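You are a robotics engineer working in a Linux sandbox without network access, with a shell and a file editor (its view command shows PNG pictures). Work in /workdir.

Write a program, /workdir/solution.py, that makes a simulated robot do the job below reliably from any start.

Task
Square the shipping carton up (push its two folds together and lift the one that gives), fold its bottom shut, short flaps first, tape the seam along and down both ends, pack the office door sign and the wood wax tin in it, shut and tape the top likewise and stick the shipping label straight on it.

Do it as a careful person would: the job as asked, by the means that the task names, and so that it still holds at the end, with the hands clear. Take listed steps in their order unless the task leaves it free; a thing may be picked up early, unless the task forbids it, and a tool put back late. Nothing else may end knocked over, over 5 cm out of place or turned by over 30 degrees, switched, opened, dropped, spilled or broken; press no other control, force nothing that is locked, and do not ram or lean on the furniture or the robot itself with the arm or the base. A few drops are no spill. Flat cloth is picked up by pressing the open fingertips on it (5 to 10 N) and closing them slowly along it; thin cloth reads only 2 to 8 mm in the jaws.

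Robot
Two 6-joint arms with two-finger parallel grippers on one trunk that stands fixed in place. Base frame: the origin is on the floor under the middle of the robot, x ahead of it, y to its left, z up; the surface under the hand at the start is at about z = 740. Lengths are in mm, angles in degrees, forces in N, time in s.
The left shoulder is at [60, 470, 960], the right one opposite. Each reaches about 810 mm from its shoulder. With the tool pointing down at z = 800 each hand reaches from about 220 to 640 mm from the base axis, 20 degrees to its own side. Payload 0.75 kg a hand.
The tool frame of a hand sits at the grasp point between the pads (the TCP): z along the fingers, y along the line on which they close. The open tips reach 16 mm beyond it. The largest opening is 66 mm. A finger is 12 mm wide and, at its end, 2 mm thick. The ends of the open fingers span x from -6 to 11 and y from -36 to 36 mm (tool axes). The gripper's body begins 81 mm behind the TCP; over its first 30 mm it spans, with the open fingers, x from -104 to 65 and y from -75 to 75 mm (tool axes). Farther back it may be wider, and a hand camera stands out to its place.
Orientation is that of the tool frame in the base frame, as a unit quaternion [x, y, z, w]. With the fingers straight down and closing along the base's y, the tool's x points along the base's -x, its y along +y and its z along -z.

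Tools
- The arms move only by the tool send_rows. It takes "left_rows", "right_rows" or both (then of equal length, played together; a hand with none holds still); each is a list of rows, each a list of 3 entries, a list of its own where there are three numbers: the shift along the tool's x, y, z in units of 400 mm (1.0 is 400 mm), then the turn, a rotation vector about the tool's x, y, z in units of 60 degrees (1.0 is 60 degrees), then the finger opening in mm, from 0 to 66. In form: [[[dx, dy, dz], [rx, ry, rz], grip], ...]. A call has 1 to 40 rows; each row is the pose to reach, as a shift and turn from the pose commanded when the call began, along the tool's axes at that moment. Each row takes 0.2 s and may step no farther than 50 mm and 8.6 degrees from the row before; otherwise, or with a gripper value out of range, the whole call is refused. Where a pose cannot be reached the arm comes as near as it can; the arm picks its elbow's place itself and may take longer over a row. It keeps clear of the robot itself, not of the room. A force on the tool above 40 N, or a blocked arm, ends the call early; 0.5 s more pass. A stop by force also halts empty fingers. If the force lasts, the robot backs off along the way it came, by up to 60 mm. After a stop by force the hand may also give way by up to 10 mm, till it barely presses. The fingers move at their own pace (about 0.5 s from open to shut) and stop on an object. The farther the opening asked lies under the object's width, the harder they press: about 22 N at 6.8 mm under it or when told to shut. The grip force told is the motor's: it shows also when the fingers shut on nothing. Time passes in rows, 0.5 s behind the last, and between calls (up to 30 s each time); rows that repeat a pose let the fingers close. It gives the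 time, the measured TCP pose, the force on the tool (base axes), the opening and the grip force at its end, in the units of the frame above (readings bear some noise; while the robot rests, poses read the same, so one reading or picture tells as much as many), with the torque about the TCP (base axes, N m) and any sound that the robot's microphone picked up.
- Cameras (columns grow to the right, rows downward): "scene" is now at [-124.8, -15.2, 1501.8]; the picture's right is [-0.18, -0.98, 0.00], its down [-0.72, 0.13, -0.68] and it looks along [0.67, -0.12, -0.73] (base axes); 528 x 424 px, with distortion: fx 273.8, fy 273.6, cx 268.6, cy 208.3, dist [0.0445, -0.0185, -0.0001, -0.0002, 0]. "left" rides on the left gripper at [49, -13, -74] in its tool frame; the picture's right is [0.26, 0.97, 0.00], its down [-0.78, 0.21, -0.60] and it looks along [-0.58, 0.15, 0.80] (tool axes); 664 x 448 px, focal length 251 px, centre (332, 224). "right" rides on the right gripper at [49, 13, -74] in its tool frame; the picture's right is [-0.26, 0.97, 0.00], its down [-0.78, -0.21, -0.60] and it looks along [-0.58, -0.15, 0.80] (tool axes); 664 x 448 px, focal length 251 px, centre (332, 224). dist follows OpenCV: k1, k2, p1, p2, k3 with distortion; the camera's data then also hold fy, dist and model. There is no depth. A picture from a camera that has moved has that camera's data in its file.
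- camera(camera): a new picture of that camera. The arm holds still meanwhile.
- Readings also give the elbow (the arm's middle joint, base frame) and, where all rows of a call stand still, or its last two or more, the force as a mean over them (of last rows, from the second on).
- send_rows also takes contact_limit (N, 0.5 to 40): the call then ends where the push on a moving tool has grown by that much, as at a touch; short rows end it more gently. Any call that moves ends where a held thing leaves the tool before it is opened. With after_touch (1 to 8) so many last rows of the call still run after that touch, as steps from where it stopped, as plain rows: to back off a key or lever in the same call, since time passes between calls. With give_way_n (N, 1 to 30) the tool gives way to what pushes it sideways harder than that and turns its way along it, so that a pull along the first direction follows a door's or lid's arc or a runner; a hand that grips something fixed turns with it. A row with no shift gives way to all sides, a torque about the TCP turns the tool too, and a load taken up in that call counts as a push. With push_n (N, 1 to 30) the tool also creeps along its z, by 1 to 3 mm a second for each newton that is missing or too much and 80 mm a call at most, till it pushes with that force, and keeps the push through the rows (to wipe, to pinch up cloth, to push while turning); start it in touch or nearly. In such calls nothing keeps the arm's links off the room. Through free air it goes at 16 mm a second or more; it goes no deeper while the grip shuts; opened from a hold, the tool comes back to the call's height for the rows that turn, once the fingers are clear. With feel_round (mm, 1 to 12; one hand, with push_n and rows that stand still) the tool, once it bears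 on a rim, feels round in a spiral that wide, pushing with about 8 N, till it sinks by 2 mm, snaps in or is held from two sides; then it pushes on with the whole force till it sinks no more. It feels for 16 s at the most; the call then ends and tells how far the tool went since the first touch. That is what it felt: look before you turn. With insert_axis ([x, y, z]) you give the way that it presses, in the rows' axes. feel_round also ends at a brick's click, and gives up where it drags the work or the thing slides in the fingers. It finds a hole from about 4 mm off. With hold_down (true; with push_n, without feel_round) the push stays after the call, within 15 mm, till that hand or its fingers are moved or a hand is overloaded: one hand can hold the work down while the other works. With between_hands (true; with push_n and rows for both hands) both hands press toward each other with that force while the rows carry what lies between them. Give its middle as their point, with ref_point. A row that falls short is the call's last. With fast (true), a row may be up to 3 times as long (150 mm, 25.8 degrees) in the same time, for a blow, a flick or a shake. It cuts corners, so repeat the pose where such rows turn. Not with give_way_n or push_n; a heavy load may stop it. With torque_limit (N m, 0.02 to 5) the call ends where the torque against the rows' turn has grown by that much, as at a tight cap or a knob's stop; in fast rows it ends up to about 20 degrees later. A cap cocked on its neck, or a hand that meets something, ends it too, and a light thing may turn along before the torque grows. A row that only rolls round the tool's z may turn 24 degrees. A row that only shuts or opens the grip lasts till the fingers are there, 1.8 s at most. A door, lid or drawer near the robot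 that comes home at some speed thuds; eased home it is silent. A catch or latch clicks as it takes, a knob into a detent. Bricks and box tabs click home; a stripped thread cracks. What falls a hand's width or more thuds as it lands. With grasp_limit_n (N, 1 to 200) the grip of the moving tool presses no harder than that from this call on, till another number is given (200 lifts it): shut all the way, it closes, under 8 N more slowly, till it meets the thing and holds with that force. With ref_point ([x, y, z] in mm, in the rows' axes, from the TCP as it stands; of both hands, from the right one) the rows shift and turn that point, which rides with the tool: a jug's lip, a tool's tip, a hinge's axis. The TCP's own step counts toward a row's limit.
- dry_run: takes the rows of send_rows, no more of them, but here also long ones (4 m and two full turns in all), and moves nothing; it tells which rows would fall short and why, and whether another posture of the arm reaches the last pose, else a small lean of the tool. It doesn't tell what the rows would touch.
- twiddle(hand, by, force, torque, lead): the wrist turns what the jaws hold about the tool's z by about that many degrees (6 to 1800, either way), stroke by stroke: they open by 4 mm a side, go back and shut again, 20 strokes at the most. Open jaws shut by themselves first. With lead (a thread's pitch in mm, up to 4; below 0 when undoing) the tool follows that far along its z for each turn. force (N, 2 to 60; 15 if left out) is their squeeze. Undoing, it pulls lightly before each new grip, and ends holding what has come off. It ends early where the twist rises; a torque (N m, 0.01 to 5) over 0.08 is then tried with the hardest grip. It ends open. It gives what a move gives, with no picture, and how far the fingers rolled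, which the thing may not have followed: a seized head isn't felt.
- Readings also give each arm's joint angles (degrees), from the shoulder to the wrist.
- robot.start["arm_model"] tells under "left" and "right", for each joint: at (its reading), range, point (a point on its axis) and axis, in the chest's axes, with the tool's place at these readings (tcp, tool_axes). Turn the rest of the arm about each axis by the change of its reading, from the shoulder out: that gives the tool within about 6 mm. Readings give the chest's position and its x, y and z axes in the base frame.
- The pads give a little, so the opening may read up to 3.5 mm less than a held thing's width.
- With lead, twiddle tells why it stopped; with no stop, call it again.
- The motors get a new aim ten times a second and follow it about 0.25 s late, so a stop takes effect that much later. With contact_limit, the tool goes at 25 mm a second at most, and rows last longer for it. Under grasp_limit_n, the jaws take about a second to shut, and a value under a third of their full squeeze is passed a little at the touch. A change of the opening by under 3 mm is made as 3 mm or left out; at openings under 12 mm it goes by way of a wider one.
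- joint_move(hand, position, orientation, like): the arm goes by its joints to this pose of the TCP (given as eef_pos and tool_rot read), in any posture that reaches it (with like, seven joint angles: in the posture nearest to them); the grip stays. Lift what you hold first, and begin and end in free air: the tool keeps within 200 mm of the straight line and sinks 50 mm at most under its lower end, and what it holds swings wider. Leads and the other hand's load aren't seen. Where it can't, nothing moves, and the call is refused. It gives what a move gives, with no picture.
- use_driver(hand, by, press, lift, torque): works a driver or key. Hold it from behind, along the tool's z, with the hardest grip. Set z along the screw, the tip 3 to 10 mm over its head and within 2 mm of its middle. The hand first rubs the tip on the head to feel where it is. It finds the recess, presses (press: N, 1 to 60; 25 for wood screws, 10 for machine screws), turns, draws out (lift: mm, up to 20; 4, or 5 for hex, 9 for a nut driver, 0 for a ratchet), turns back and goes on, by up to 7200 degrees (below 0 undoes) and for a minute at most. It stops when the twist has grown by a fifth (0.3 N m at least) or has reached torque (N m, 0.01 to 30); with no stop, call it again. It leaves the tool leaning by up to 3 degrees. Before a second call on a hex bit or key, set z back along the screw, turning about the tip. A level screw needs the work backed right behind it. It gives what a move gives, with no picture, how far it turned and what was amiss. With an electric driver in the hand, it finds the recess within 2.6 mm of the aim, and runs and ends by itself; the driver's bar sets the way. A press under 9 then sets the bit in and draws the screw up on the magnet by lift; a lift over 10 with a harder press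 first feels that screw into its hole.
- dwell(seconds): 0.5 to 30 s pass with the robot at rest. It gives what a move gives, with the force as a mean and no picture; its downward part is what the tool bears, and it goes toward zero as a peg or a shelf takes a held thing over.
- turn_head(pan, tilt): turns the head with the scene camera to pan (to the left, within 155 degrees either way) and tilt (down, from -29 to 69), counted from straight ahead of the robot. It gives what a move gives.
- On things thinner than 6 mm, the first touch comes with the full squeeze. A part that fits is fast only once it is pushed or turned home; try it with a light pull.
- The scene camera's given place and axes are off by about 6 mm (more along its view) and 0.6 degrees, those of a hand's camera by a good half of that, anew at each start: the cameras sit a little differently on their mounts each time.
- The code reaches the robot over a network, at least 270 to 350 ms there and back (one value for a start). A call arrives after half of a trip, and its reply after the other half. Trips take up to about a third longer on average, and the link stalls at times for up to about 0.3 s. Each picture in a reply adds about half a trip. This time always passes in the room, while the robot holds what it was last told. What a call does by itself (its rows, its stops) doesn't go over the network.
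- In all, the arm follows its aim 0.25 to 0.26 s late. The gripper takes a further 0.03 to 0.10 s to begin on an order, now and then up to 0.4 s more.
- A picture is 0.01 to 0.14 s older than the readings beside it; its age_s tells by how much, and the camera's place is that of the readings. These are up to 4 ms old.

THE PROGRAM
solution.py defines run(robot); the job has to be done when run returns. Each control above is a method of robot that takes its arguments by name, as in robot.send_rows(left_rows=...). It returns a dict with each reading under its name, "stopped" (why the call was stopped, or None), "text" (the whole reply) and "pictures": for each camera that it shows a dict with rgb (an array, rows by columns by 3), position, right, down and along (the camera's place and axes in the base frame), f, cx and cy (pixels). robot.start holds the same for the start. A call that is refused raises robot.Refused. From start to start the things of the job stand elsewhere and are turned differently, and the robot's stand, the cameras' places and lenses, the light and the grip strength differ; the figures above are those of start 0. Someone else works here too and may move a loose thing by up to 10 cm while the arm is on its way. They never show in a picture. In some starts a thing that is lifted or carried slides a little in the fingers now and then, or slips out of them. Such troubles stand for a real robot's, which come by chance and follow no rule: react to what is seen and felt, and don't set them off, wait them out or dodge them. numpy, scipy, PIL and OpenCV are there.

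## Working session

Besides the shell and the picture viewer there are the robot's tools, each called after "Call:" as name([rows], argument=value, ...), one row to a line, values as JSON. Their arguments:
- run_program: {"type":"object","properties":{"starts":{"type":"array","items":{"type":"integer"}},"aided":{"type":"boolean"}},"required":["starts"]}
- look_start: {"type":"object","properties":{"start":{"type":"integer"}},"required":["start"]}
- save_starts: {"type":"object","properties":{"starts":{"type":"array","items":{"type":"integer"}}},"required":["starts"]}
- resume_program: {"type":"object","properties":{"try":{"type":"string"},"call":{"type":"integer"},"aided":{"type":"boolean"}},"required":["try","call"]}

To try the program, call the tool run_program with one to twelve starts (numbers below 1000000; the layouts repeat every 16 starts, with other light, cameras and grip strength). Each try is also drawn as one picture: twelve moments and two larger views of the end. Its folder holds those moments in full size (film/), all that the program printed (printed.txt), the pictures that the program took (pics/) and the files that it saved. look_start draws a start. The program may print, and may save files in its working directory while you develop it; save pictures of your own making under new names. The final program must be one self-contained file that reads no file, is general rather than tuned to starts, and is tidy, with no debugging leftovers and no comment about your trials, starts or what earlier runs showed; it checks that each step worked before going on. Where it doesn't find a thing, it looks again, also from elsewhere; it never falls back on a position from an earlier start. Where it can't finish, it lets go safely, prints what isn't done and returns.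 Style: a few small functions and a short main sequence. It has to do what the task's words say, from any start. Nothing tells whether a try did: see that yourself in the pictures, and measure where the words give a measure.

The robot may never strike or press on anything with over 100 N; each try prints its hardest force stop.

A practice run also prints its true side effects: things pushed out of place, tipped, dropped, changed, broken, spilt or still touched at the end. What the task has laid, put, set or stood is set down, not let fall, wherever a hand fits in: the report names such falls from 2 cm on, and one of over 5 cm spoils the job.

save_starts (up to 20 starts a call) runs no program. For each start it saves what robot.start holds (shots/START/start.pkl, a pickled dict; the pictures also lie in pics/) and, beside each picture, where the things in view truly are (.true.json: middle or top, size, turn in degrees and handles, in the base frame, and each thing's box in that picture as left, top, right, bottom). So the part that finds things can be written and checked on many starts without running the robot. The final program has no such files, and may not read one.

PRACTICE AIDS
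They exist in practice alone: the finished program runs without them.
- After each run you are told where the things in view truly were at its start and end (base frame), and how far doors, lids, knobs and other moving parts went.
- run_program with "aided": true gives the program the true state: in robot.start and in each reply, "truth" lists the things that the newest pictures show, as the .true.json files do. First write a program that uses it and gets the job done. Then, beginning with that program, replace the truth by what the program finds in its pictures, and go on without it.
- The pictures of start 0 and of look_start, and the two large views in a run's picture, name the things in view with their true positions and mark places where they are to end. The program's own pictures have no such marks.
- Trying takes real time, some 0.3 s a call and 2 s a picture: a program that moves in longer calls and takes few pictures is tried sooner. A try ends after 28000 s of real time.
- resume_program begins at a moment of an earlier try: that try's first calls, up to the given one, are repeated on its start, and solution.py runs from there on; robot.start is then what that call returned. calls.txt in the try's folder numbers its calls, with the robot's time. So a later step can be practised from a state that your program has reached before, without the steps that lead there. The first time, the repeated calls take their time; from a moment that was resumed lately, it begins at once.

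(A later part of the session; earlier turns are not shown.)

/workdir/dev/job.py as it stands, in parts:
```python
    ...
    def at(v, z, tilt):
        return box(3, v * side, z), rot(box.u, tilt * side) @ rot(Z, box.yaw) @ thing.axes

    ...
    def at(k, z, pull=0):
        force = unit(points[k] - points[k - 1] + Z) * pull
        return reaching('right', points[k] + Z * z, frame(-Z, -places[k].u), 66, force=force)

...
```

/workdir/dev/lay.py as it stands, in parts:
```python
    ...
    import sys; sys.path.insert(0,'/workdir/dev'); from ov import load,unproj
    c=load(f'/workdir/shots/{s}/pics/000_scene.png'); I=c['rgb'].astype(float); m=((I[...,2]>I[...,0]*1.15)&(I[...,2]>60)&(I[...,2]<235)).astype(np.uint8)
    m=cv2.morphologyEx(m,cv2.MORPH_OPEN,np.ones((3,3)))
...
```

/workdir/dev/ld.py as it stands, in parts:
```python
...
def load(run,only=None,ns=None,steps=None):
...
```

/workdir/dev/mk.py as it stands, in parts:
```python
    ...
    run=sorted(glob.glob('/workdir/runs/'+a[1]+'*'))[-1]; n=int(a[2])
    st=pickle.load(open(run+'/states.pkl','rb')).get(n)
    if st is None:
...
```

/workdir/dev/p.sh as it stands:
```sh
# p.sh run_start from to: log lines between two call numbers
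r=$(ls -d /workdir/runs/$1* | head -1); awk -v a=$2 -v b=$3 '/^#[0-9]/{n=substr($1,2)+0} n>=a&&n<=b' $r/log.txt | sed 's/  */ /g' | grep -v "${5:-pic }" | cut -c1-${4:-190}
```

View /workdir/runs/080_start15/film.png

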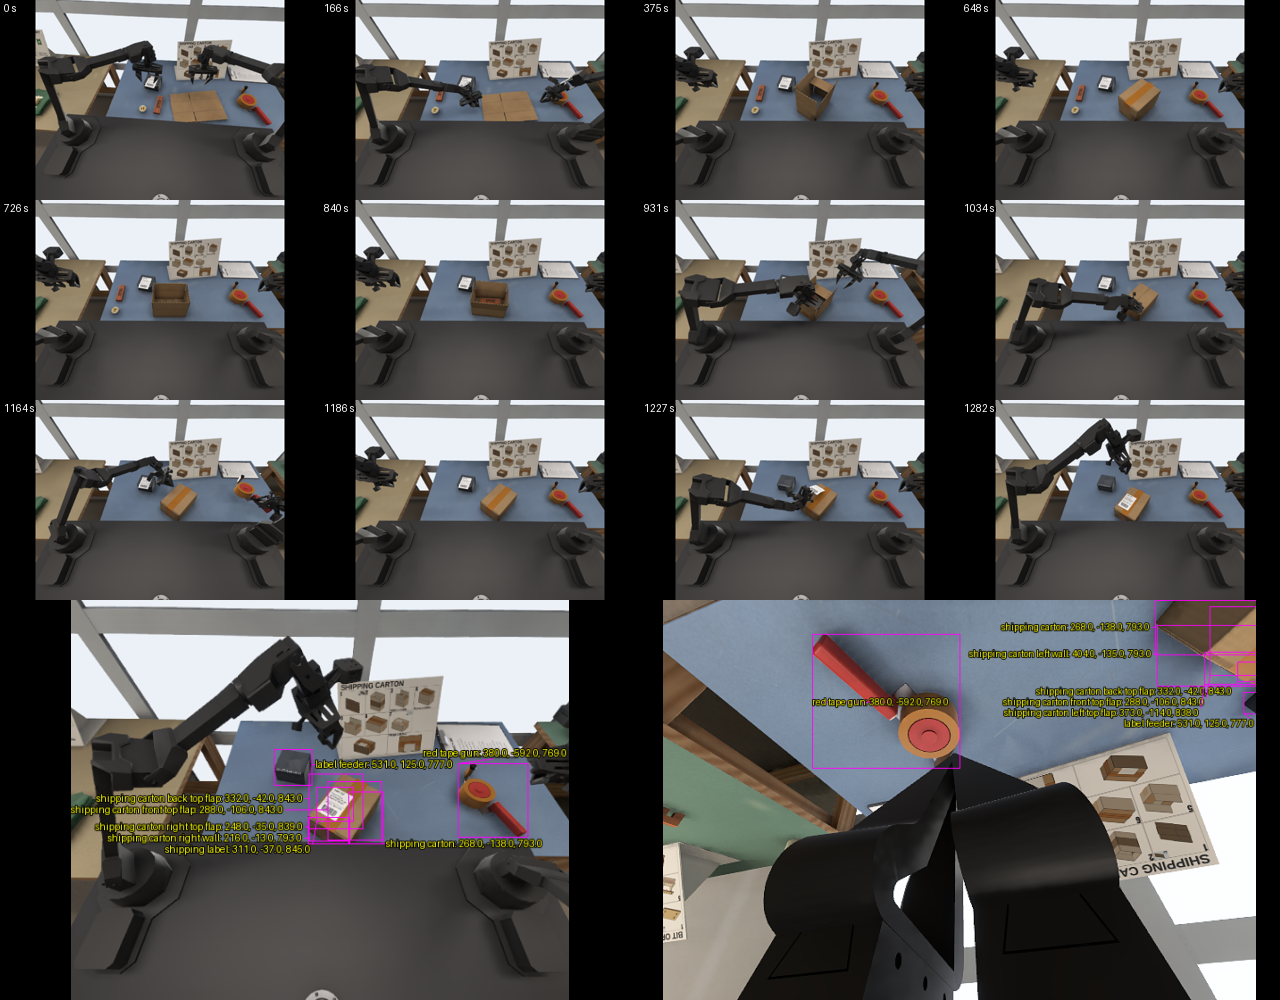

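```bash
cd /workdir; sh dev/p.sh 080_start0 427 447 230; echo; sh dev/p.sh 080_start13 211 283 200 | grep -v withdraw
```

```text
 CARTON upright 0.80 [332 -72 -34 87 -7 90 -7 0] C[295 -130 792] y146 t90 ftf=-7
=== 15 fold the second short top flap #427 1042s
 CARTON upright 0.80 [332 -72 -34 87 -7 90 -7 90] C[295 -130 792] y146 t90 ftf=-7
#429 1049s fold_short_flap L[213 225 1022] e[-1 5 -8] F[-1 2 -2] w0 R[356 -214 960] e[-3 -4 -10] F[-3 -3 -1] w48 Btf=-7 C[295 -130 792] y146 t90 ftf=-7 ltf=88 lw=92
#430 1055s fold_short_flap L[188 14 980] e[1 5 -12] F[-2 5 -1] w0 R[356 -212 960] e[-3 -3 -9] F[-4 -1 -1] w48 Btf=-7 C[295 -130 792] y146 t90 ftf=-7 ltf=88 lw=92
#431 1056s fold_short_flap L[184 -22 972] e[1 4 -12] F[-1 5 -2] w0 R[356 -212 960] e[-3 -3 -9] F[-2 -1 -1] w48 Btf=-7 C[295 -130 792] y146 t90 ftf=-7 ltf=88 lw=92
#433 1058s fold_short_flap L[184 -24 910] e[1 2 -6] F[1 -1 1] w0 R[343 -183 889] e[1 -1 -2] F[0 0 1] w48 Btf=-7 C[295 -130 792] y146 t90 ftf=-7 ltf=88 lw=92
#434 1060s fold_short_flap L[183 -24 909] e[0 2 -7] F[-1 -1 0] w0 Btf=-7 C[295 -130 792] y146 t90 ftf=-7 ltf=88 lw=92
#435 1061s fold_short_flap L[183 -24 912] e[0 2 -4] F[0 2 -2] w0 Btf=-7 C[295 -130 792] y146 t90 ftf=-7 ltf=88 lw=92
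#436 1062s fold_short_flap R[343 -183 888] e[0 -1 -3] F[1 -1 3] w2 Btf=-7 C[293 -132 792] y145 t90 ftf=-8 ltf=88 lw=92
#437 1069s fold_short_flap L[257 -28 811] e[3 -1 6] F[0 2 2] w0 Btf=-7 C[290 -130 792] y147 t90 ftf=-9 ltf=88 lw=92 rtf=151
 depth 52.56760023589152
#439 1082s fold_short_flap L[246 -20 989] e[0 -6 -5] F[2 -6 1] w0 Btf=-7 C[289 -130 792] y147 t90 ftf=-9 ltf=88 lw=92 rtf=92
#440 1084s fold_short_flap R[341 -182 887] e[-1 1 -4] F[1 1 0] w40 Btf=-7 C[289 -130 793] y147 t90 ftf=-7 ltf=88 lw=92 rtf=92
#441 1085s fold_short_flap R[356 -216 969] e[-5 -1 -15] F[0 0 -2] w40 Btf=-7 C[289 -130 793] y147 t90 ftf=-7 ltf=88 lw=92 rtf=92
#442 1091s carton L[240 186 1030] e[-3 -3 -7] F[0 -4 1] w0 R[230 -489 1068] e[0 1 -2] F[2 0 3] w40 Btf=-7 C[289 -130 793] y147 t90 ftf=-7 ltf=88 lw=92 rtf=92
#443 1097s carton L[239 395 1062] e[-1 -1 -4] F[0 -1 2] w0 R[230 -489 1067] e[0 1 -3] F[1 1 2] w40 C[289 -130 793] y147 t90 ftf=-7
#444 1099s carton L[240 429 1067] e[0 -1 -3] F[2 -1 2] w0 R[230 -489 1067] e[0 1 -3] F[1 1 1] w40 C[289 -130 793] y147 t90 ftf=-7
 CARTON upright 0.79 [325 -72 -34 86 -8 90 -7 0] C[289 -130 793] y147 t90 ftf=-7
*** TROUBLE the short flap has sprung back
#446 1101s back_off L[240 429 1066] e[0 -1 -4] F[0 -2 1] w30 C[289 -130 793] y147 t90 ftf=-7
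#447 1103s back_off L[228 430 1105] e[-2 1 -9] F[0 2 -3] w30 C[289 -130 793] y147 t90 ftf=-7

 CARTON inverted 0.78 [410 -99 -38 91 -8 90 -7 90] err [7 -3 0] Bbf=-7 C[450 -35 866] y142 t90 lbf=90
=== 8 shut and tape the bottom #211 502s
 CARTON inverted 0.80 [410 -99 -38 91 -8 90 -7 90] err [7 -3 0] Bbf=-7 C[450 -35 866] y142 t90 lbf=90
#213 509s swivel L[366 59 1053] e[1 3 -11] F[-4 4 -2] w66 R[454 -257 1056] e[0 -4 -8] F[-2 -2 -1] w66 Bbf=-7 C[450 -35 866] y142 t90 fbf=-8 lbf=90 lw=92 rbf=87
#215 511s swivel L[370 43 924] e[3 3 -5] F[0 -1 1] w66 R[453 -240 926] e[1 -2 -3] F[0 0 1] w66 Bbf=-7 C[450 -35 866] y142 t90 fbf=-8 lbf=90 lw=92 rbf=87
#216 512s swivel L[366 39 923] e[-1 -1 -6] F[2 -1 0] w66 R[451 -238 921] e[-1 0 -8] F[3 1 1] w66 Bbf=-7 C[450 -35 866] y142 t90 fbf=-8 lbf=90 lw=92 rbf=87
#217 514s swivel L[364 41 923] e[-3 0 -7] F[1 -1 0] w66 R[449 -239 923] e[-3 -1 -6] F[0 0 -1] w66 Bbf=-7 C[450 -35 866] y142 t90 fbf=-8 lbf=90 lw=92 rbf=87
#218 518s swivel L[400 -53 924] e[1 3 0] F[-2 2 -1] w66 R[417 -285 925] e[-1 2 1] F[4 0 0] w66 Bbf=-7 C[469 -118 866] y132 t90 fbf=-6 lbf=90 lw=87 rbf=87
#219 521s swivel L[406 -3 1048] e[0 -3 -16] F[4 -4 0] w66 R[409 -338 1061] e[-2 4 -3] F[0 1 -1] w66 Bbf=-7 Btf=1 C[471 -110 866] y132 t90 fbf=-6 ftf=1 lbf=90 lw=87 rbf=86
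#220 528s carton L[241 428 1069] e[1 -2 -1] F[0 -1 1] w66 R[230 -490 1067] e[0 0 -3] F[1 0 0] w66 Bbf=-7 Btf=1 C[471 -110 866] y132 t90 lbf=90 lw=87 rbf=86
 CARTON inverted 0.84 [416 -159 -49 87 -9 90 -5 90] err [2 2 -1] Bbf=-7 Btf=1 C[471 -110 866] y132 t90 lbf=90 lw=87 rbf=86
 TAPED 0.0 [-1 0 0 1 1 6 -32 -24 -28 -1 2 1 1 1 1 1 0 0 0 0 0] mid [99 99 99 99 99 99]
#222 535s shut_long_flaps L[360 205 1052] e[-1 4 -9] F[-2 3 -2] w0 R[318 -245 1046] e[-1 -3 -8] F[-2 -1 0] w0 Bbf=-7 Btf=1 C[471 -110 866] y132 t90 fbf=-6 ftf=1 lbf=90 lw=87 rbf=86
#223 541s shut_long_flaps L[488 -32 1037] e[0 3 -16] F[-4 4 -2] w0 R[319 -243 1046] e[0 -2 -8] F[-2 0 -1] w0 Bbf=-7 Btf=1 C[471 -110 866] y132 t90 fbf=-6 ftf=1 lbf=90 lw=87 rbf=86
#224 543s shut_long_flaps L[510 -74 1036] e[1 3 -15] F[-6 6 -1] w0 R[319 -243 1046] e[0 -1 -8] F[-1 -1 0] w0 Bbf=-7 Btf=1 C[471 -110 866] y132 t90 fbf=-6 ftf=1 lbf=90 lw=87 rbf=86
#226 546s shut_long_flaps L[515 -71 956] e[2 5 -18] F[-5 6 -2] w0 R[314 -240 976] e[0 0 0] F[2 -1 1] w0 Bbf=-7 Btf=1 C[471 -110 866] y132 t90 fbf=-6 ftf=1 lbf=90 lw=87 rbf=86
#227 547s shut_long_flaps L[513 -75 958] e[0 0 -15] F[-3 4 -1] w0 Bbf=-7 Btf=1 C[471 -110 866] y132 t90 fbf=-6 ftf=1 lbf=90 lw=87 rbf=86
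#228 554s shut_long_flaps L[446 -116 945] e[34 17 23] F[2 7 13] w0 R[411 -185 933] e[-7 2 11] F[-8 -6 19] w0 Bbf=90 Btf=4 C[444 -102 866] y146 t90 fbf=45 ftf=-1 lbf=90 lw=92 rbf=90
#229 557s shut_long_flaps L[440 -80 945] e[69 32 6] F[17 -4 7] w42 Bbf=90 Btf=4 C[424 -86 866] y155 t90 fbf=44 ftf=-4 lbf=90 lw=92 rbf=90
#230 558s shut_long_flaps L[435 -83 946] e[64 29 6] F[8 11 6] w42 Bbf=90 Btf=8 C[418 -88 866] y157 t90 fbf=44 ftf=-6 lbf=90 lw=92 rbf=90
#231 559s shut_long_flaps L[390 -116 945] e[18 -4 5] F[3 2 6] w43 Bbf=88 Btf=3 C[368 -135 866] y-178 t90 fbf=35 ftf=-4 lbf=97 lw=92 rbf=90
#232 562s shut_long_flaps L[346 -124 881] e[-21 -20 -13] F[0 0 2] w44 Bbf=83 Btf=4 C[353 -163 866] y-166 t90 fbf=23 ftf=-2 lbf=101 lw=90 rbf=89
#233 564s shut_long_flaps R[458 -254 1041] e[0 1 -13] F[-4 -1 -1] w0 Bbf=52 Btf=2 C[363 -171 866] y-167 t90 fbf=23 ftf=-1 lbf=90 lw=90 rbf=87
#234 568s shut_long_flaps R[231 -488 1068] e[1 2 -2] F[1 0 2] w0 Bbf=52 Btf=2 C[363 -171 866] y-167 t90 fbf=23 ftf=-1 lbf=90 lw=90 rbf=87
 CARTON inverted 0.11 [366 -229 -34 90 90 90 90 90] err [-15 17 -47] Bbf=52 Btf=2 C[363 -171 866] y-167 t90 fbf=23 ftf=-1 lbf=90 lw=90 rbf=87
 CARTON inverted 0.28 [370 -242 -99 87 90 90 90 90] err [-11 4 68] Bbf=52 Btf=2 C[363 -171 866] y-167 t90 fbf=23 ftf=-1 lbf=90 lw=90 rbf=87
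*** TROUBLE the carton is not as it should be
#236 570s back_off L[345 -124 879] e[-22 -20 -15] F[0 2 1] w44 Bbf=52 Btf=2 C[363 -171 866] y-167 t90 fbf=23 ftf=-1 lbf=90 lw=90 rbf=87
#237 574s back_off L[316 -135 1006] e[-17 -22 -24] F[-1 6 -3] w44 Bbf=52 Btf=2 C[363 -171 866] y-167 t90 fbf=23 ftf=-1 lbf=90 lw=90 rbf=87
#238 575s back_off R[229 -489 1068] e[-1 1 -2] F[0 -2 1] w30 Bbf=52 Btf=2 C[363 -171 866] y-167 t90 fbf=23 ftf=-1 lbf=90 lw=90 rbf=87
#239 577s back_off R[215 -488 1110] e[-3 1 -6] F[-1 1 -3] w30 Bbf=52 Btf=2 C[363 -171 866] y-167 t90 fbf=23 ftf=-1 lbf=90 lw=90 rbf=87
 CARTON inverted 0.30 [326 -227 -68 82 71 90 51 90] err [-55 19 -81] Bbf=52 Btf=2 C[363 -171 866] y-167 t90 fbf=23 ftf=-1 lbf=90 lw=90 rbf=87
 CARTON inverted 0.36 [372 -244 -98 87 50 90 50 90] err [-9 2 69] Bbf=52 Btf=2 C[363 -171 866] y-167 t90 fbf=23 ftf=-1 lbf=90 lw=90 rbf=87
 CARTON inverted 0.34 [371 -241 -101 89 90 90 90 90] err [-10 5 66] Bbf=52 Btf=2 C[363 -171 866] y-167 t90 fbf=23 ftf=-1 lbf=90 lw=90 rbf=87
 CARTON inverted 0.30 [369 -242 -98 87 90 90 90 90] err [-12 4 69] Bbf=52 Btf=2 C[363 -171 866] y-167 t90 fbf=23 ftf=-1 lbf=90 lw=90 rbf=87
 CARTON inverted 0.73 [381 -248 13 91 49 90 50 90] err [0 -2 0] Bbf=52 Btf=2 C[363 -171 866] y-167 t90 fbf=23 ftf=-1 lbf=90 lw=90 rbf=87
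 CARTON inverted 0.75 [381 -248 13 91 90 90 90 90] err [0 -2 0] Bbf=52 Btf=2 C[363 -171 866] y-167 t90 fbf=23 ftf=-1 lbf=90 lw=90 rbf=87
#244 601s swivel L[236 -98 996] e[3 6 -14] F[-1 5 -2] w66 R[426 -374 1018] e[-4 -3 -8] F[-3 0 -2] w66 Bbf=52 Btf=2 C[363 -171 866] y-167 t90 fbf=23 ftf=-1 lbf=90 lw=90 rbf=87
#245 604s swivel L[234 -176 987] e[2 4 -15] F[-1 4 0] w66 R[528 -314 996] e[-1 -4 -8] F[-7 -1 -1] w66 Bbf=52 Btf=2 C[363 -171 866] y-167 t90 fbf=23 ftf=-1 lbf=90 lw=90 rbf=87
#247 607s swivel L[244 -184 852] e[-2 6 -15] F[-2 8 0] w66 R[517 -306 864] e[0 -4 -5] F[1 0 1] w66 Bbf=52 Btf=2 C[363 -171 866] y-167 t90 fbf=23 ftf=-1 lbf=90 lw=90 rbf=87
#248 608s swivel L[245 -190 861] e[0 0 -6] F[-1 8 0] w66 R[515 -303 863] e[-2 0 -6] F[0 0 1] w66 Bbf=52 Btf=2 C[363 -171 866] y-167 t90 fbf=23 ftf=-1 lbf=90 lw=90 rbf=87
#249 609s swivel L[246 -190 865] e[0 0 -2] F[0 3 0] w66 R[513 -302 864] e[-3 1 -5] F[-2 0 -2] w66 Bbf=52 Btf=2 C[363 -171 866] y-167 t90 fbf=23 ftf=-1 lbf=90 lw=90 rbf=87
#250 616s swivel L[403 -52 862] e[4 4 -2] F[-6 10 0] w66 R[422 -293 864] e[4 -7 0] F[5 -3 -2] w66 Bbf=51 Btf=-1 C[453 -129 877] y138 t93 fbf=33 lbf=90 lw=87 rbf=89
#251 620s swivel L[407 -6 993] e[0 -5 -11] F[0 -1 -2] w66 R[410 -337 1001] e[-1 5 -3] F[0 1 -2] w66 Bbf=51 Btf=2 C[434 -127 866] y144 t90 fbf=23 lbf=90 lw=87 rbf=89
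#252 626s carton L[241 430 1066] e[1 0 -4] F[1 -1 1] w66 R[230 -489 1069] e[0 1 -1] F[2 0 1] w66 Bbf=51 Btf=2 C[434 -127 866] y144 t90 fbf=23 lbf=90 lw=87 rbf=89
 CARTON inverted 0.84 [391 -189 -36 88 90 90 90 90] err [3 -1 0] Bbf=51 Btf=2 C[434 -127 866] y144 t90 fbf=23 lbf=90 lw=87 rbf=89
#254 634s swivel L[343 -32 991] e[2 5 -13] F[-4 4 -1] w66 R[437 -345 996] e[-3 -3 -8] F[-3 0 -1] w66 Bbf=51 Btf=2 C[434 -127 866] y144 t90 fbf=23 lbf=90 lw=87 rbf=89
#256 636s swivel L[345 -49 865] e[2 2 -4] F[0 0 3] w66 R[438 -329 866] e[0 -3 -3] F[1 1 1] w66 Bbf=51 Btf=2 C[434 -126 866] y144 t90 fbf=24 lbf=90 lw=87 rbf=89
#257 637s swivel L[345 -50 864] e[2 1 -5] F[1 -2 2] w66 R[437 -325 865] e[-1 1 -4] F[1 0 0] w66 Bbf=51 Btf=2 C[434 -126 867] y144 t90 fbf=24 lbf=90 lw=87 rbf=89
#258 638s swivel L[341 -51 864] e[-2 0 -6] F[2 -3 2] w66 R[435 -325 866] e[-3 1 -4] F[0 0 0] w66 Bbf=51 Btf=2 C[433 -126 867] y144 t90 fbf=26 lbf=90 lw=87 rbf=89
#259 642s swivel L[392 -56 862] e[-7 1 -2] F[-3 5 1] w66 R[421 -292 861] e[2 -6 -3] F[5 -1 0] w66 Bbf=51 C[464 -132 866] y132 t90 fbf=26 lbf=90 lw=87 rbf=89
#260 646s swivel L[401 -5 987] e[-6 -4 -17] F[0 0 -2] w66 R[409 -339 997] e[-2 2 -7] F[0 0 -2] w66 Bbf=51 C[461 -128 866] y131 t90 fbf=22 ftf=1 lbf=90 lw=88 rbf=89
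#261 652s carton L[241 430 1067] e[1 0 -3] F[2 -1 0] w66 R[229 -490 1068] e[-1 0 -2] F[0 0 1] w66 Bbf=51 C[461 -128 866] y131 t90 fbf=22 lbf=90 lw=88 rbf=89
 CARTON inverted 0.75 [405 -178 -49 88 90 90 90 90] err [2 0 0] Bbf=51 C[461 -128 866] y131 t90 fbf=22 lbf=90 lw=88 rbf=89
 CARTON inverted 0.75 [405 -178 -49 88 90 90 90 90] err [2 0 0] Bbf=51 C[461 -128 866] y131 t90 fbf=22 lbf=90 lw=88 rbf=89
 CARTON inverted 0.36 [441 -165 -95 92 48 90 50 90] err [38 13 -46] Bbf=51 C[461 -128 866] y131 t90 fbf=22 lbf=90 lw=88 rbf=89
 CARTON inverted 0.75 [405 -178 -49 88 90 90 90 90] err [2 0 0] Bbf=51 C[461 -128 866] y131 t90 fbf=22 lbf=90 lw=88 rbf=89
 CARTON inverted 0.75 [405 -178 -49 88 90 90 90 90] err [2 0 0] Bbf=51 C[461 -128 866] y131 t90 fbf=22 lbf=90 lw=88 rbf=89
 CARTON inverted 0.36 [452 -181 -139 92 50 90 50 90] err [49 -3 -90] Bbf=51 C[461 -128 866] y131 t90 fbf=22 lbf=90 lw=88 rbf=89
 TAPED 0.0 [1 0 -1 0 -2 1 2 -15 -12 -1 1 -1 -1 -1 -6 2 0 0 1 0 0] mid [99 99 99 99 99 99]
#263 660s shut_long_flaps L[355 197 1052] e[-1 3 -10] F[-2 2 -1] w0 R[308 -264 1047] e[-1 -3 -7] F[-2 -1 0] w0 Bbf=51 C[461 -128 866] y131 t90 fbf=22 ftf=1 lbf=90 lw=88 rbf=89
#264 667s shut_long_flaps L[478 -47 1037] e[1 4 -16] F[-3 5 -2] w0 R[308 -263 1047] e[-1 -2 -7] F[-2 -1 -1] w0 Bbf=51 C[461 -128 866] y131 t90 fbf=22 ftf=1 lbf=90 lw=88 rbf=89
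#265 669s shut_long_flaps L[499 -94 1034] e[0 0 -17] F[-4 7 -2] w0 R[308 -263 1047] e[-1 -2 -7] F[-1 0 0] w0 Bbf=51 C[461 -128 866] y131 t90 fbf=22 ftf=1 lbf=90 lw=88 rbf=89
#267 671s shut_long_flaps L[504 -88 956] e[2 4 -17] F[-5 6 -1] w0 R[305 -260 976] e[0 0 -1] F[1 0 2] w0 Bbf=51 C[461 -128 866] y131 t90 fbf=22 ftf=1 lbf=90 lw=88 rbf=89
#268 672s shut_long_flaps L[500 -94 958] e[-2 -1 -15] F[-1 2 -1] w0 Bbf=51 C[461 -128 866] y131 t90 fbf=22 ftf=1 lbf=90 lw=88 rbf=89
#269 680s shut_long_flaps L[411 -149 946] e[10 2 25] F[-6 18 14] w0 R[404 -202 942] e[-4 5 20] F[-8 -7 26] w0 Bbf=56 Btf=-2 C[404 -146 866] y152 t90 fbf=25 ftf=8 lbf=90 lw=87 rbf=89
#270 683s shut_long_flaps L[406 -111 938] e[45 20 -2] F[10 -3 7] w43 Bbf=57 Btf=-2 C[405 -144 865] y152 t89 fbf=24 ftf=11 lbf=90 lw=87 rbf=89
#271 684s shut_long_flaps L[403 -112 940] e[42 19 0] F[5 13 1] w42 Bbf=57 Btf=-2 C[405 -144 865] y152 t89 fbf=24 ftf=11 lbf=90 lw=87 rbf=89
#272 685s shut_long_flaps L[400 -119 939] e[39 12 0] F[4 17 2] w42 Bbf=56 Btf=-2 C[402 -148 865] y155 t89 fbf=24 ftf=11 lbf=90 lw=87 rbf=89
#273 688s shut_long_flaps L[399 -120 936] e[43 3 44] F[8 12 19] w42 Bbf=56 Btf=-2 C[402 -148 865] y155 t89 fbf=24 ftf=11 lbf=90 lw=87 rbf=89
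#274 690s shut_long_flaps R[448 -272 1040] e[0 0 -14] F[-2 -1 -1] w0 Bbf=52 Btf=6 C[374 -166 869] y158 t91 fbf=28 ftf=-8 lbf=90 lw=88 rbf=89
#275 694s shut_long_flaps R[229 -488 1068] e[-1 2 -2] F[1 0 1] w0 Bbf=52 Btf=7 C[371 -169 869] y156 t92 fbf=28 ftf=-9 lbf=90 lw=89 rbf=88
 CARTON inverted 0.24 [345 -226 -45 92 90 90 90 90] err [9 13 -21] Bbf=52 Btf=7 fbf=28 ftf=-9 lbf=90 lw=89 rbf=88
 CARTON inverted 0.73 [342 -242 -24 91 90 90 90 90] err [6 -3 0] Bbf=52 Btf=7 fbf=28 ftf=-9 lbf=90 lw=89 rbf=88
*** TROUBLE the long flaps are not shut
#277 696s back_off L[364 -141 939] e[8 -18 46] F[2 5 17] w44 Bbf=52 Btf=7 fbf=28 ftf=-9 lbf=90 lw=90 rbf=87
#278 699s back_off L[333 -149 1006] e[-17 -21 -24] F[1 0 -2] w44 Bbf=51 fbf=23 lbf=90 lw=91 rbf=86
#279 701s back_off R[228 -489 1067] e[-2 1 -3] F[0 -1 1] w30 Bbf=51 fbf=23 lbf=90 lw=91 rbf=86
#280 702s back_off R[216 -487 1110] e[-3 1 -6] F[0 1 -3] w30 Bbf=51 fbf=23 lbf=90 lw=91 rbf=86
*** FAILED
=== end 8 #283 717s
```

View /workdir/runs/080_start13/film.png

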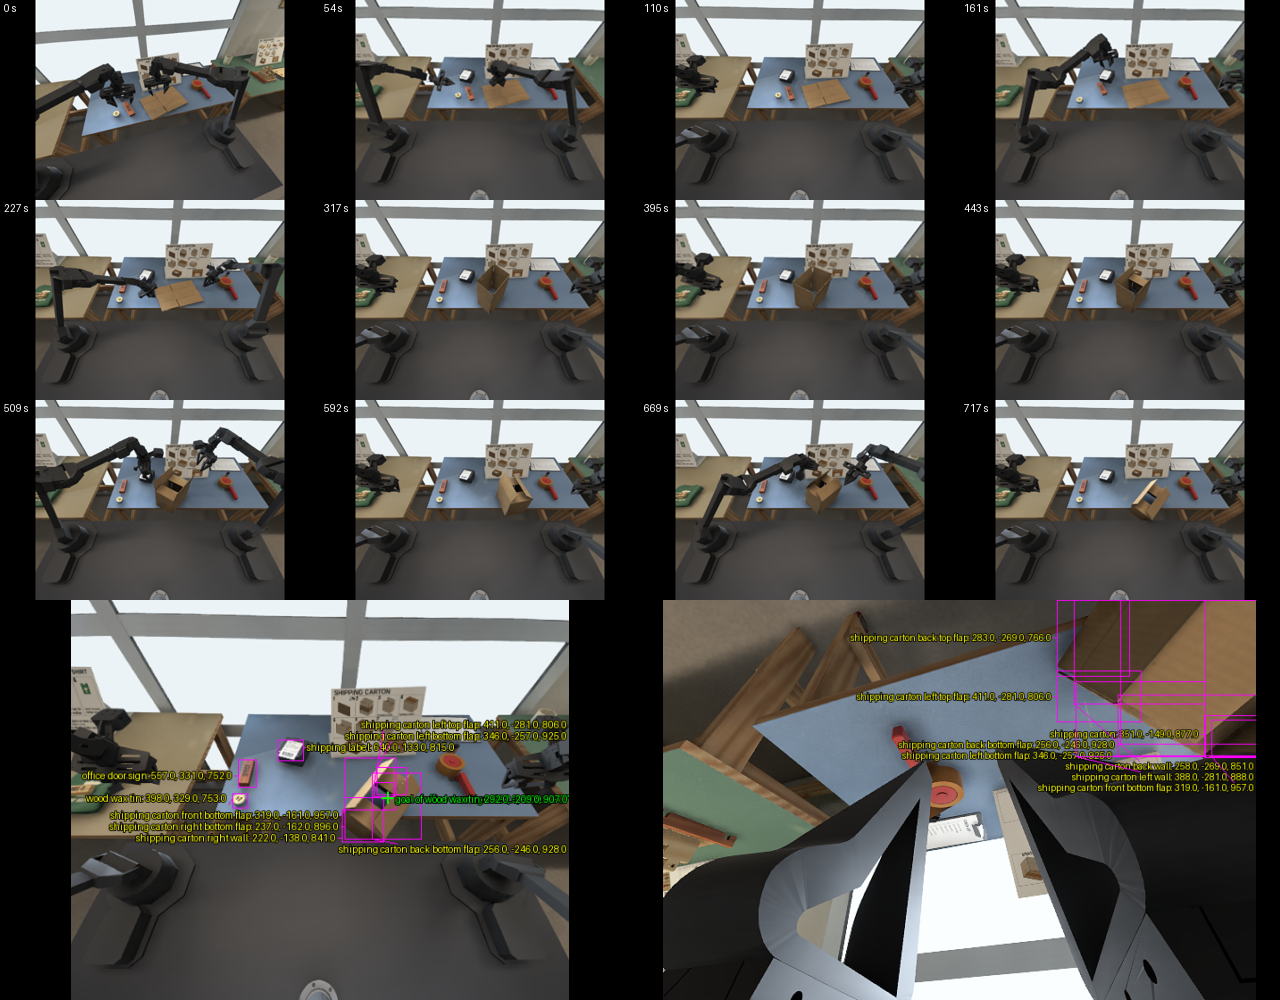

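```bash
cd /workdir; cat dev/ld.py | head -30; CX=330 CY=-72 CZ=850 ZM=70 python3 dev/show.py 080_start0 428,445,212,230 4 3; ls runs/080_start0/p*_scene.png | tr '\n' ' ' | sed 's/runs.080_start0.//g; s/_scene.png//g'
```

```text
import sys,glob,json,pickle,os,time; sys.path.insert(0,'/workdir/dev')
exec(''.join(open('/workdir/dev/'+p).read() for p in open('/workdir/dev/parts.txt').read().split()))
exec('def draw'+open('/workdir/dev/vt.py').read().split('def draw')[1])
np.set_printoptions(precision=1,suppress=True,linewidth=170)
def load(run,only=None,ns=None,steps=None):
    run=sorted(glob.glob('/workdir/runs/'+run))[-1] if '/' not in run else run
    out=[]
    for n,name,c,arms,truth,x in pickle.load(open(run+'/pics.pkl','rb')):
        if only and name not in only or ns and n not in ns or steps and x['step'] not in steps: continue
        c=dict(c); c['rgb']=cv2.imread(run+'/p%03d_%s.png'%(n,name))[:,:,::-1]
        v=View(c,name,arms[name]['q'] if name in HANDS else None,x['errors'][name],x['gains']); v.rgb=c['rgb']; v.n=n; v.arms=arms; v.th={t['name']:t for t in truth or []}; v.x=x; v.run=run
        b=x['bench']['box']; v.box=b and Pose(*b); out.append(v)
    return out
p007 p045 p047 p048 p049 p050 p067 p068 p085 p086 p088 p098 p100 p110 p112 p122 p124 p134 p136 p155 p158 p170 p171 p174 p185 p186 p190 p198 p201 p213 p214 p218 p231 p232 p234 p241 p245 p255 p256 p271 p307 p317 p318 p319 p320 p322 p330 p333 p346 p347 p348 p351 p358 p359 p371 p381 p382 p391 p401 p404 p412 p415 p427 p428 p432 p445 p451 p454 p462 p465 p473 p477 p490 Traceback (most recent call last):
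  File "/workdir/dev/show.py", line 18, in <module>
    im=im.crop((int(u-s),int(v-s*.675),int(u+s),int(v+s*.675)))
    return self._new(self._crop(self.im, box))
                     ~~~~~~~~~~^^^^^^^^^^^^^^
    _decompression_bomb_check(absolute_values)
    ~~~~~~~~~~~~~~~~~~~~~~~~~^^^^^^^^^^^^^^^^^
    raise DecompressionBombError(msg)
PIL.Image.DecompressionBombError: Image size (991737963 pixels) exceeds limit of 178956970 pixels, could be decompression bomb DOS attack.
```

View /tmp/m.png

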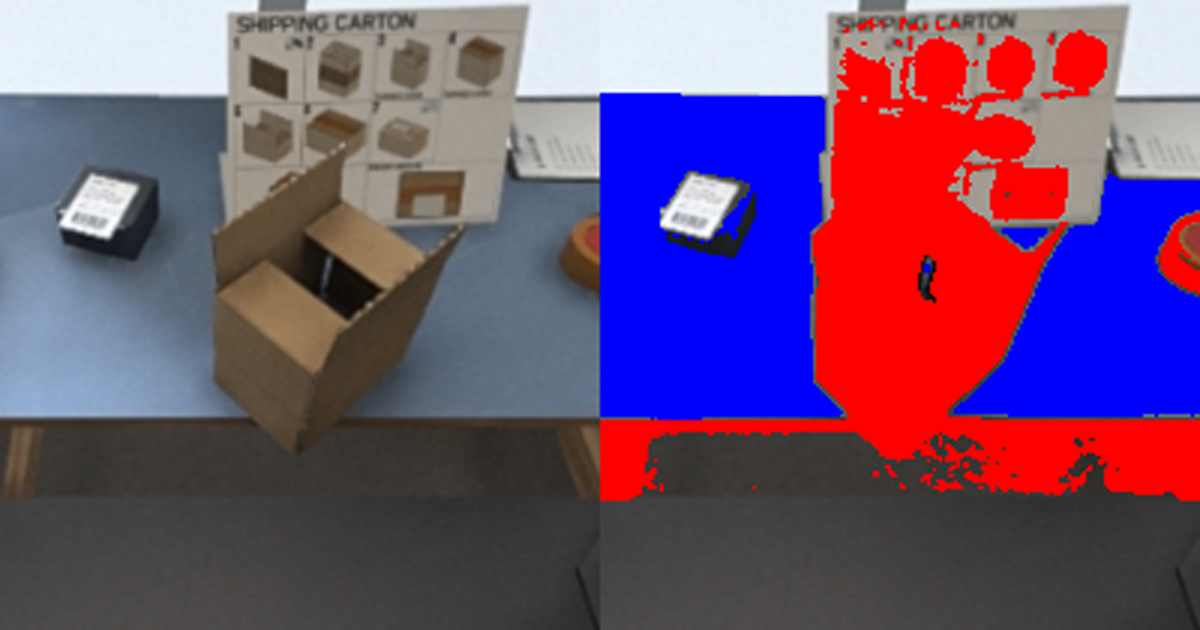

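```bash
cd /workdir; CX=330 CY=-72 CZ=850 ZM=60 python3 dev/show.py 080_start0 213,231,428,445 4 2.5
```

```text
Traceback (most recent call last):
  File "/workdir/dev/show.py", line 18, in <module>
    im=im.crop((int(u-s),int(v-s*.675),int(u+s),int(v+s*.675)))
PIL.Image.DecompressionBombError: Image size (728625335 pixels) exceeds limit of 178956970 pixels, could be decompression bomb DOS attack.
```

View /tmp/m.png

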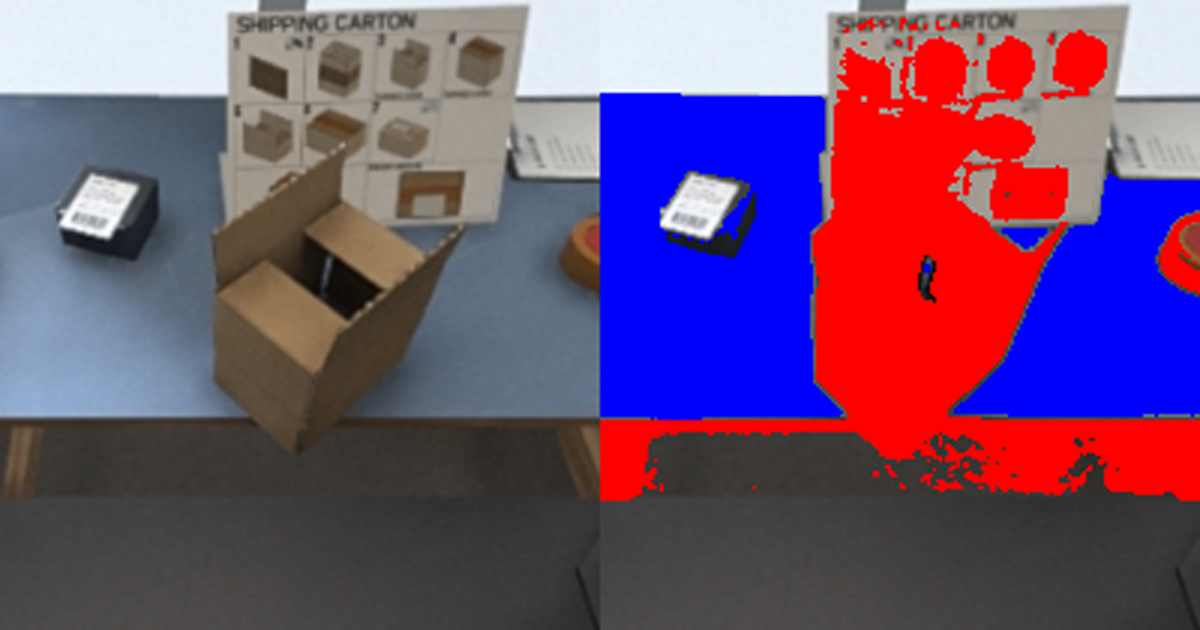

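```bash
cd /workdir; cat dev/show.py; CX=330 CY=-72 CZ=850 ZM=2 python3 dev/show.py 080_start0 213,231,428,445 4 1 && python3 -c "
from PIL import Image; print(Image.open('/tmp/m.png').size)"
```

```text
import sys,glob,os,pickle,numpy as np
from PIL import Image, ImageDraw
sys.path.insert(0,'/workdir/dev'); from ov import proj
# show.py [run] [slice|n1,n2] [cols] [scale]
a=sys.argv[1:]
runs=sorted(glob.glob('/workdir/runs/*'))
run=runs[-1] if not a or a[0]=='-' else [r for r in runs if a[0] in os.path.basename(r)][-1]
ps=pickle.load(open(run+'/pics.pkl','rb'))
if len(a)>1 and a[1]!='-':
    ps=eval('ps[%s]'%a[1]) if ':' in a[1] else [p for p in ps if p[0] in [int(x) for x in a[1].split(',')]]
cols=int(a[2]) if len(a)>2 else 3; sc=float(a[3]) if len(a)>3 else 0.7
w,h=int(664*sc),int(448*sc)
W=Image.new('RGB',(w*cols,h*((len(ps)+cols-1)//cols)))
for k,(n,name,c,*_) in enumerate(ps):
    im=Image.open(run+'/p%03d_%s.png'%(n,name)).convert('RGB').point(lambda v:255*(v/255)**.8)
    if name=='scene':
        u,v=proj(c,[[float(os.environ.get('CX',400)),float(os.environ.get('CY',-130)),float(os.environ.get('CZ',880))]])[0]; s=c['f']*float(os.environ.get('ZM',.45))
        im=im.crop((int(u-s),int(v-s*.675),int(u+s),int(v+s*.675)))
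    elif c['down'][2]>0: im=im.rotate(180)
    im=im.resize((w,h),Image.LANCZOS)
    ImageDraw.Draw(im).text((3,3),'%d %s'%(n,name),fill=(255,255,0))
    W.paste(im,((k%cols)*w,(k//cols)*h))
W.save('/tmp/m.png'); print(run,len(ps))
/workdir/runs/080_start0 4
(2656, 448)
```

```bash
cd /workdir; CX=330 CY=-72 CZ=870 ZM=.25 python3 dev/show.py 080_start0 213,231,428,445 2 .7
```

```text
/workdir/runs/080_start0 4
```

View /tmp/m.png

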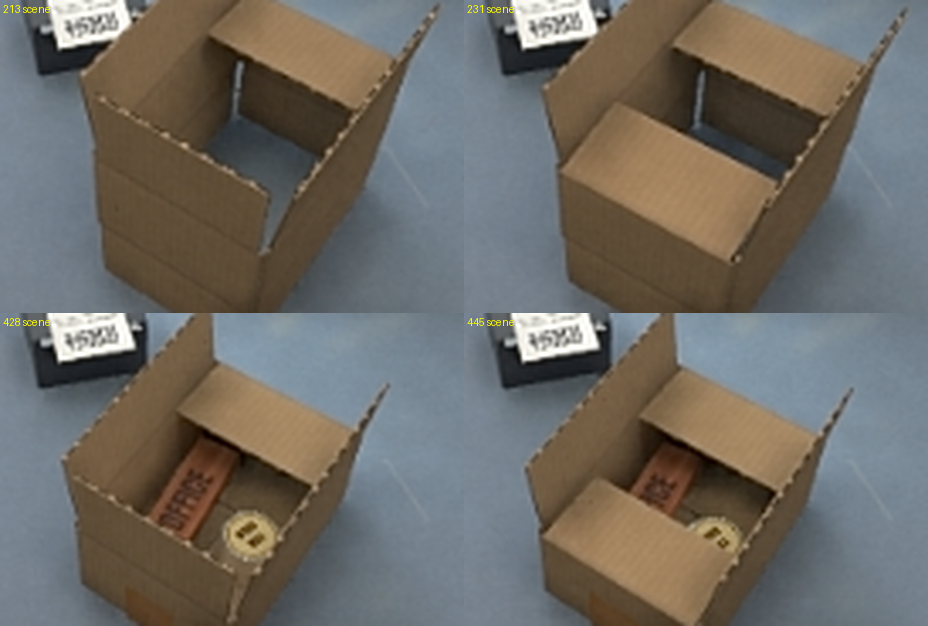

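```bash
cd /workdir/dev; cat > a.py <<'E'
from ld import *
for run in sorted(glob.glob('/workdir/runs/079*')+glob.glob('/workdir/runs/080*')):
    vs=load(run,['scene']); st=pickle.load(open(run+'/states.pkl','rb')); marks={pickle.loads(s)[5]:n for n,s in sorted(st.items(),reverse=True)}
    s=run[-11:]
    for step in (6,7,8,14,15,16):
        if step not in marks: continue
        v=[v for v in vs if v.n>marks[step]]
        if not v: continue
        v=v[0]; i=vs.index(v); 
        if i+1>=len(vs): continue
        box=vs[i+1].box
        def L(us,zs): return np.median(v.at(v.light,np.array([box(u,w,z) for u in us for w in range(-20,51,10) for z in zs])))
        far,gap,near,wall=L((55,70,85),[0]),L((15,22),[0]),L((-95,-80,-65),[0]),L([-114],(-15,-25,-35))
        s+=' | %d %3.0f %3.0f %3.0f %3.0f'%(step,far,gap,near,wall)
    print(s)
E
python3 a.py
```

```text
/079_start0 | 6  60  52  57  57 | 7 103  29  58  59 | 8 103  29 107  57
079_start10 | 6  56  51  86  86 | 7 132  24  84  86 | 8 138  23 122  85
079_start13 | 6  51  46  70  72 | 7 120  24  69  72 | 8 126  25 117  66
079_start15 | 6  55  49  70  70 | 7 104  22  67  68 | 8 108  22 116  66
/079_start8 | 6  56  44  82  84 | 7 130  20  83  84 | 8 141  16 127  88
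/080_start0 | 6  61  55  58  56 | 7 105  32  56  57 | 8 106  31 108  55 | 14  46  52  46  60 | 15 109  25  56  55
080_start13 | 6  57  47  69  68 | 7 123  22  67  68 | 8 125  22 115  68
080_start15 | 6  56  49  67  68 | 7 106  23  65  67 | 8 108  23 117  67 | 14  47  50  41  62 | 15 107  18  66  65 | 16 108  17 115  62
/080_start8 | 6  55  46  90  90 | 7 133  17  84  86 | 8 137  14 128  86 | 14  48  54  42  56 | 15 144  20  86  83 | 16 146  23 124  75
```

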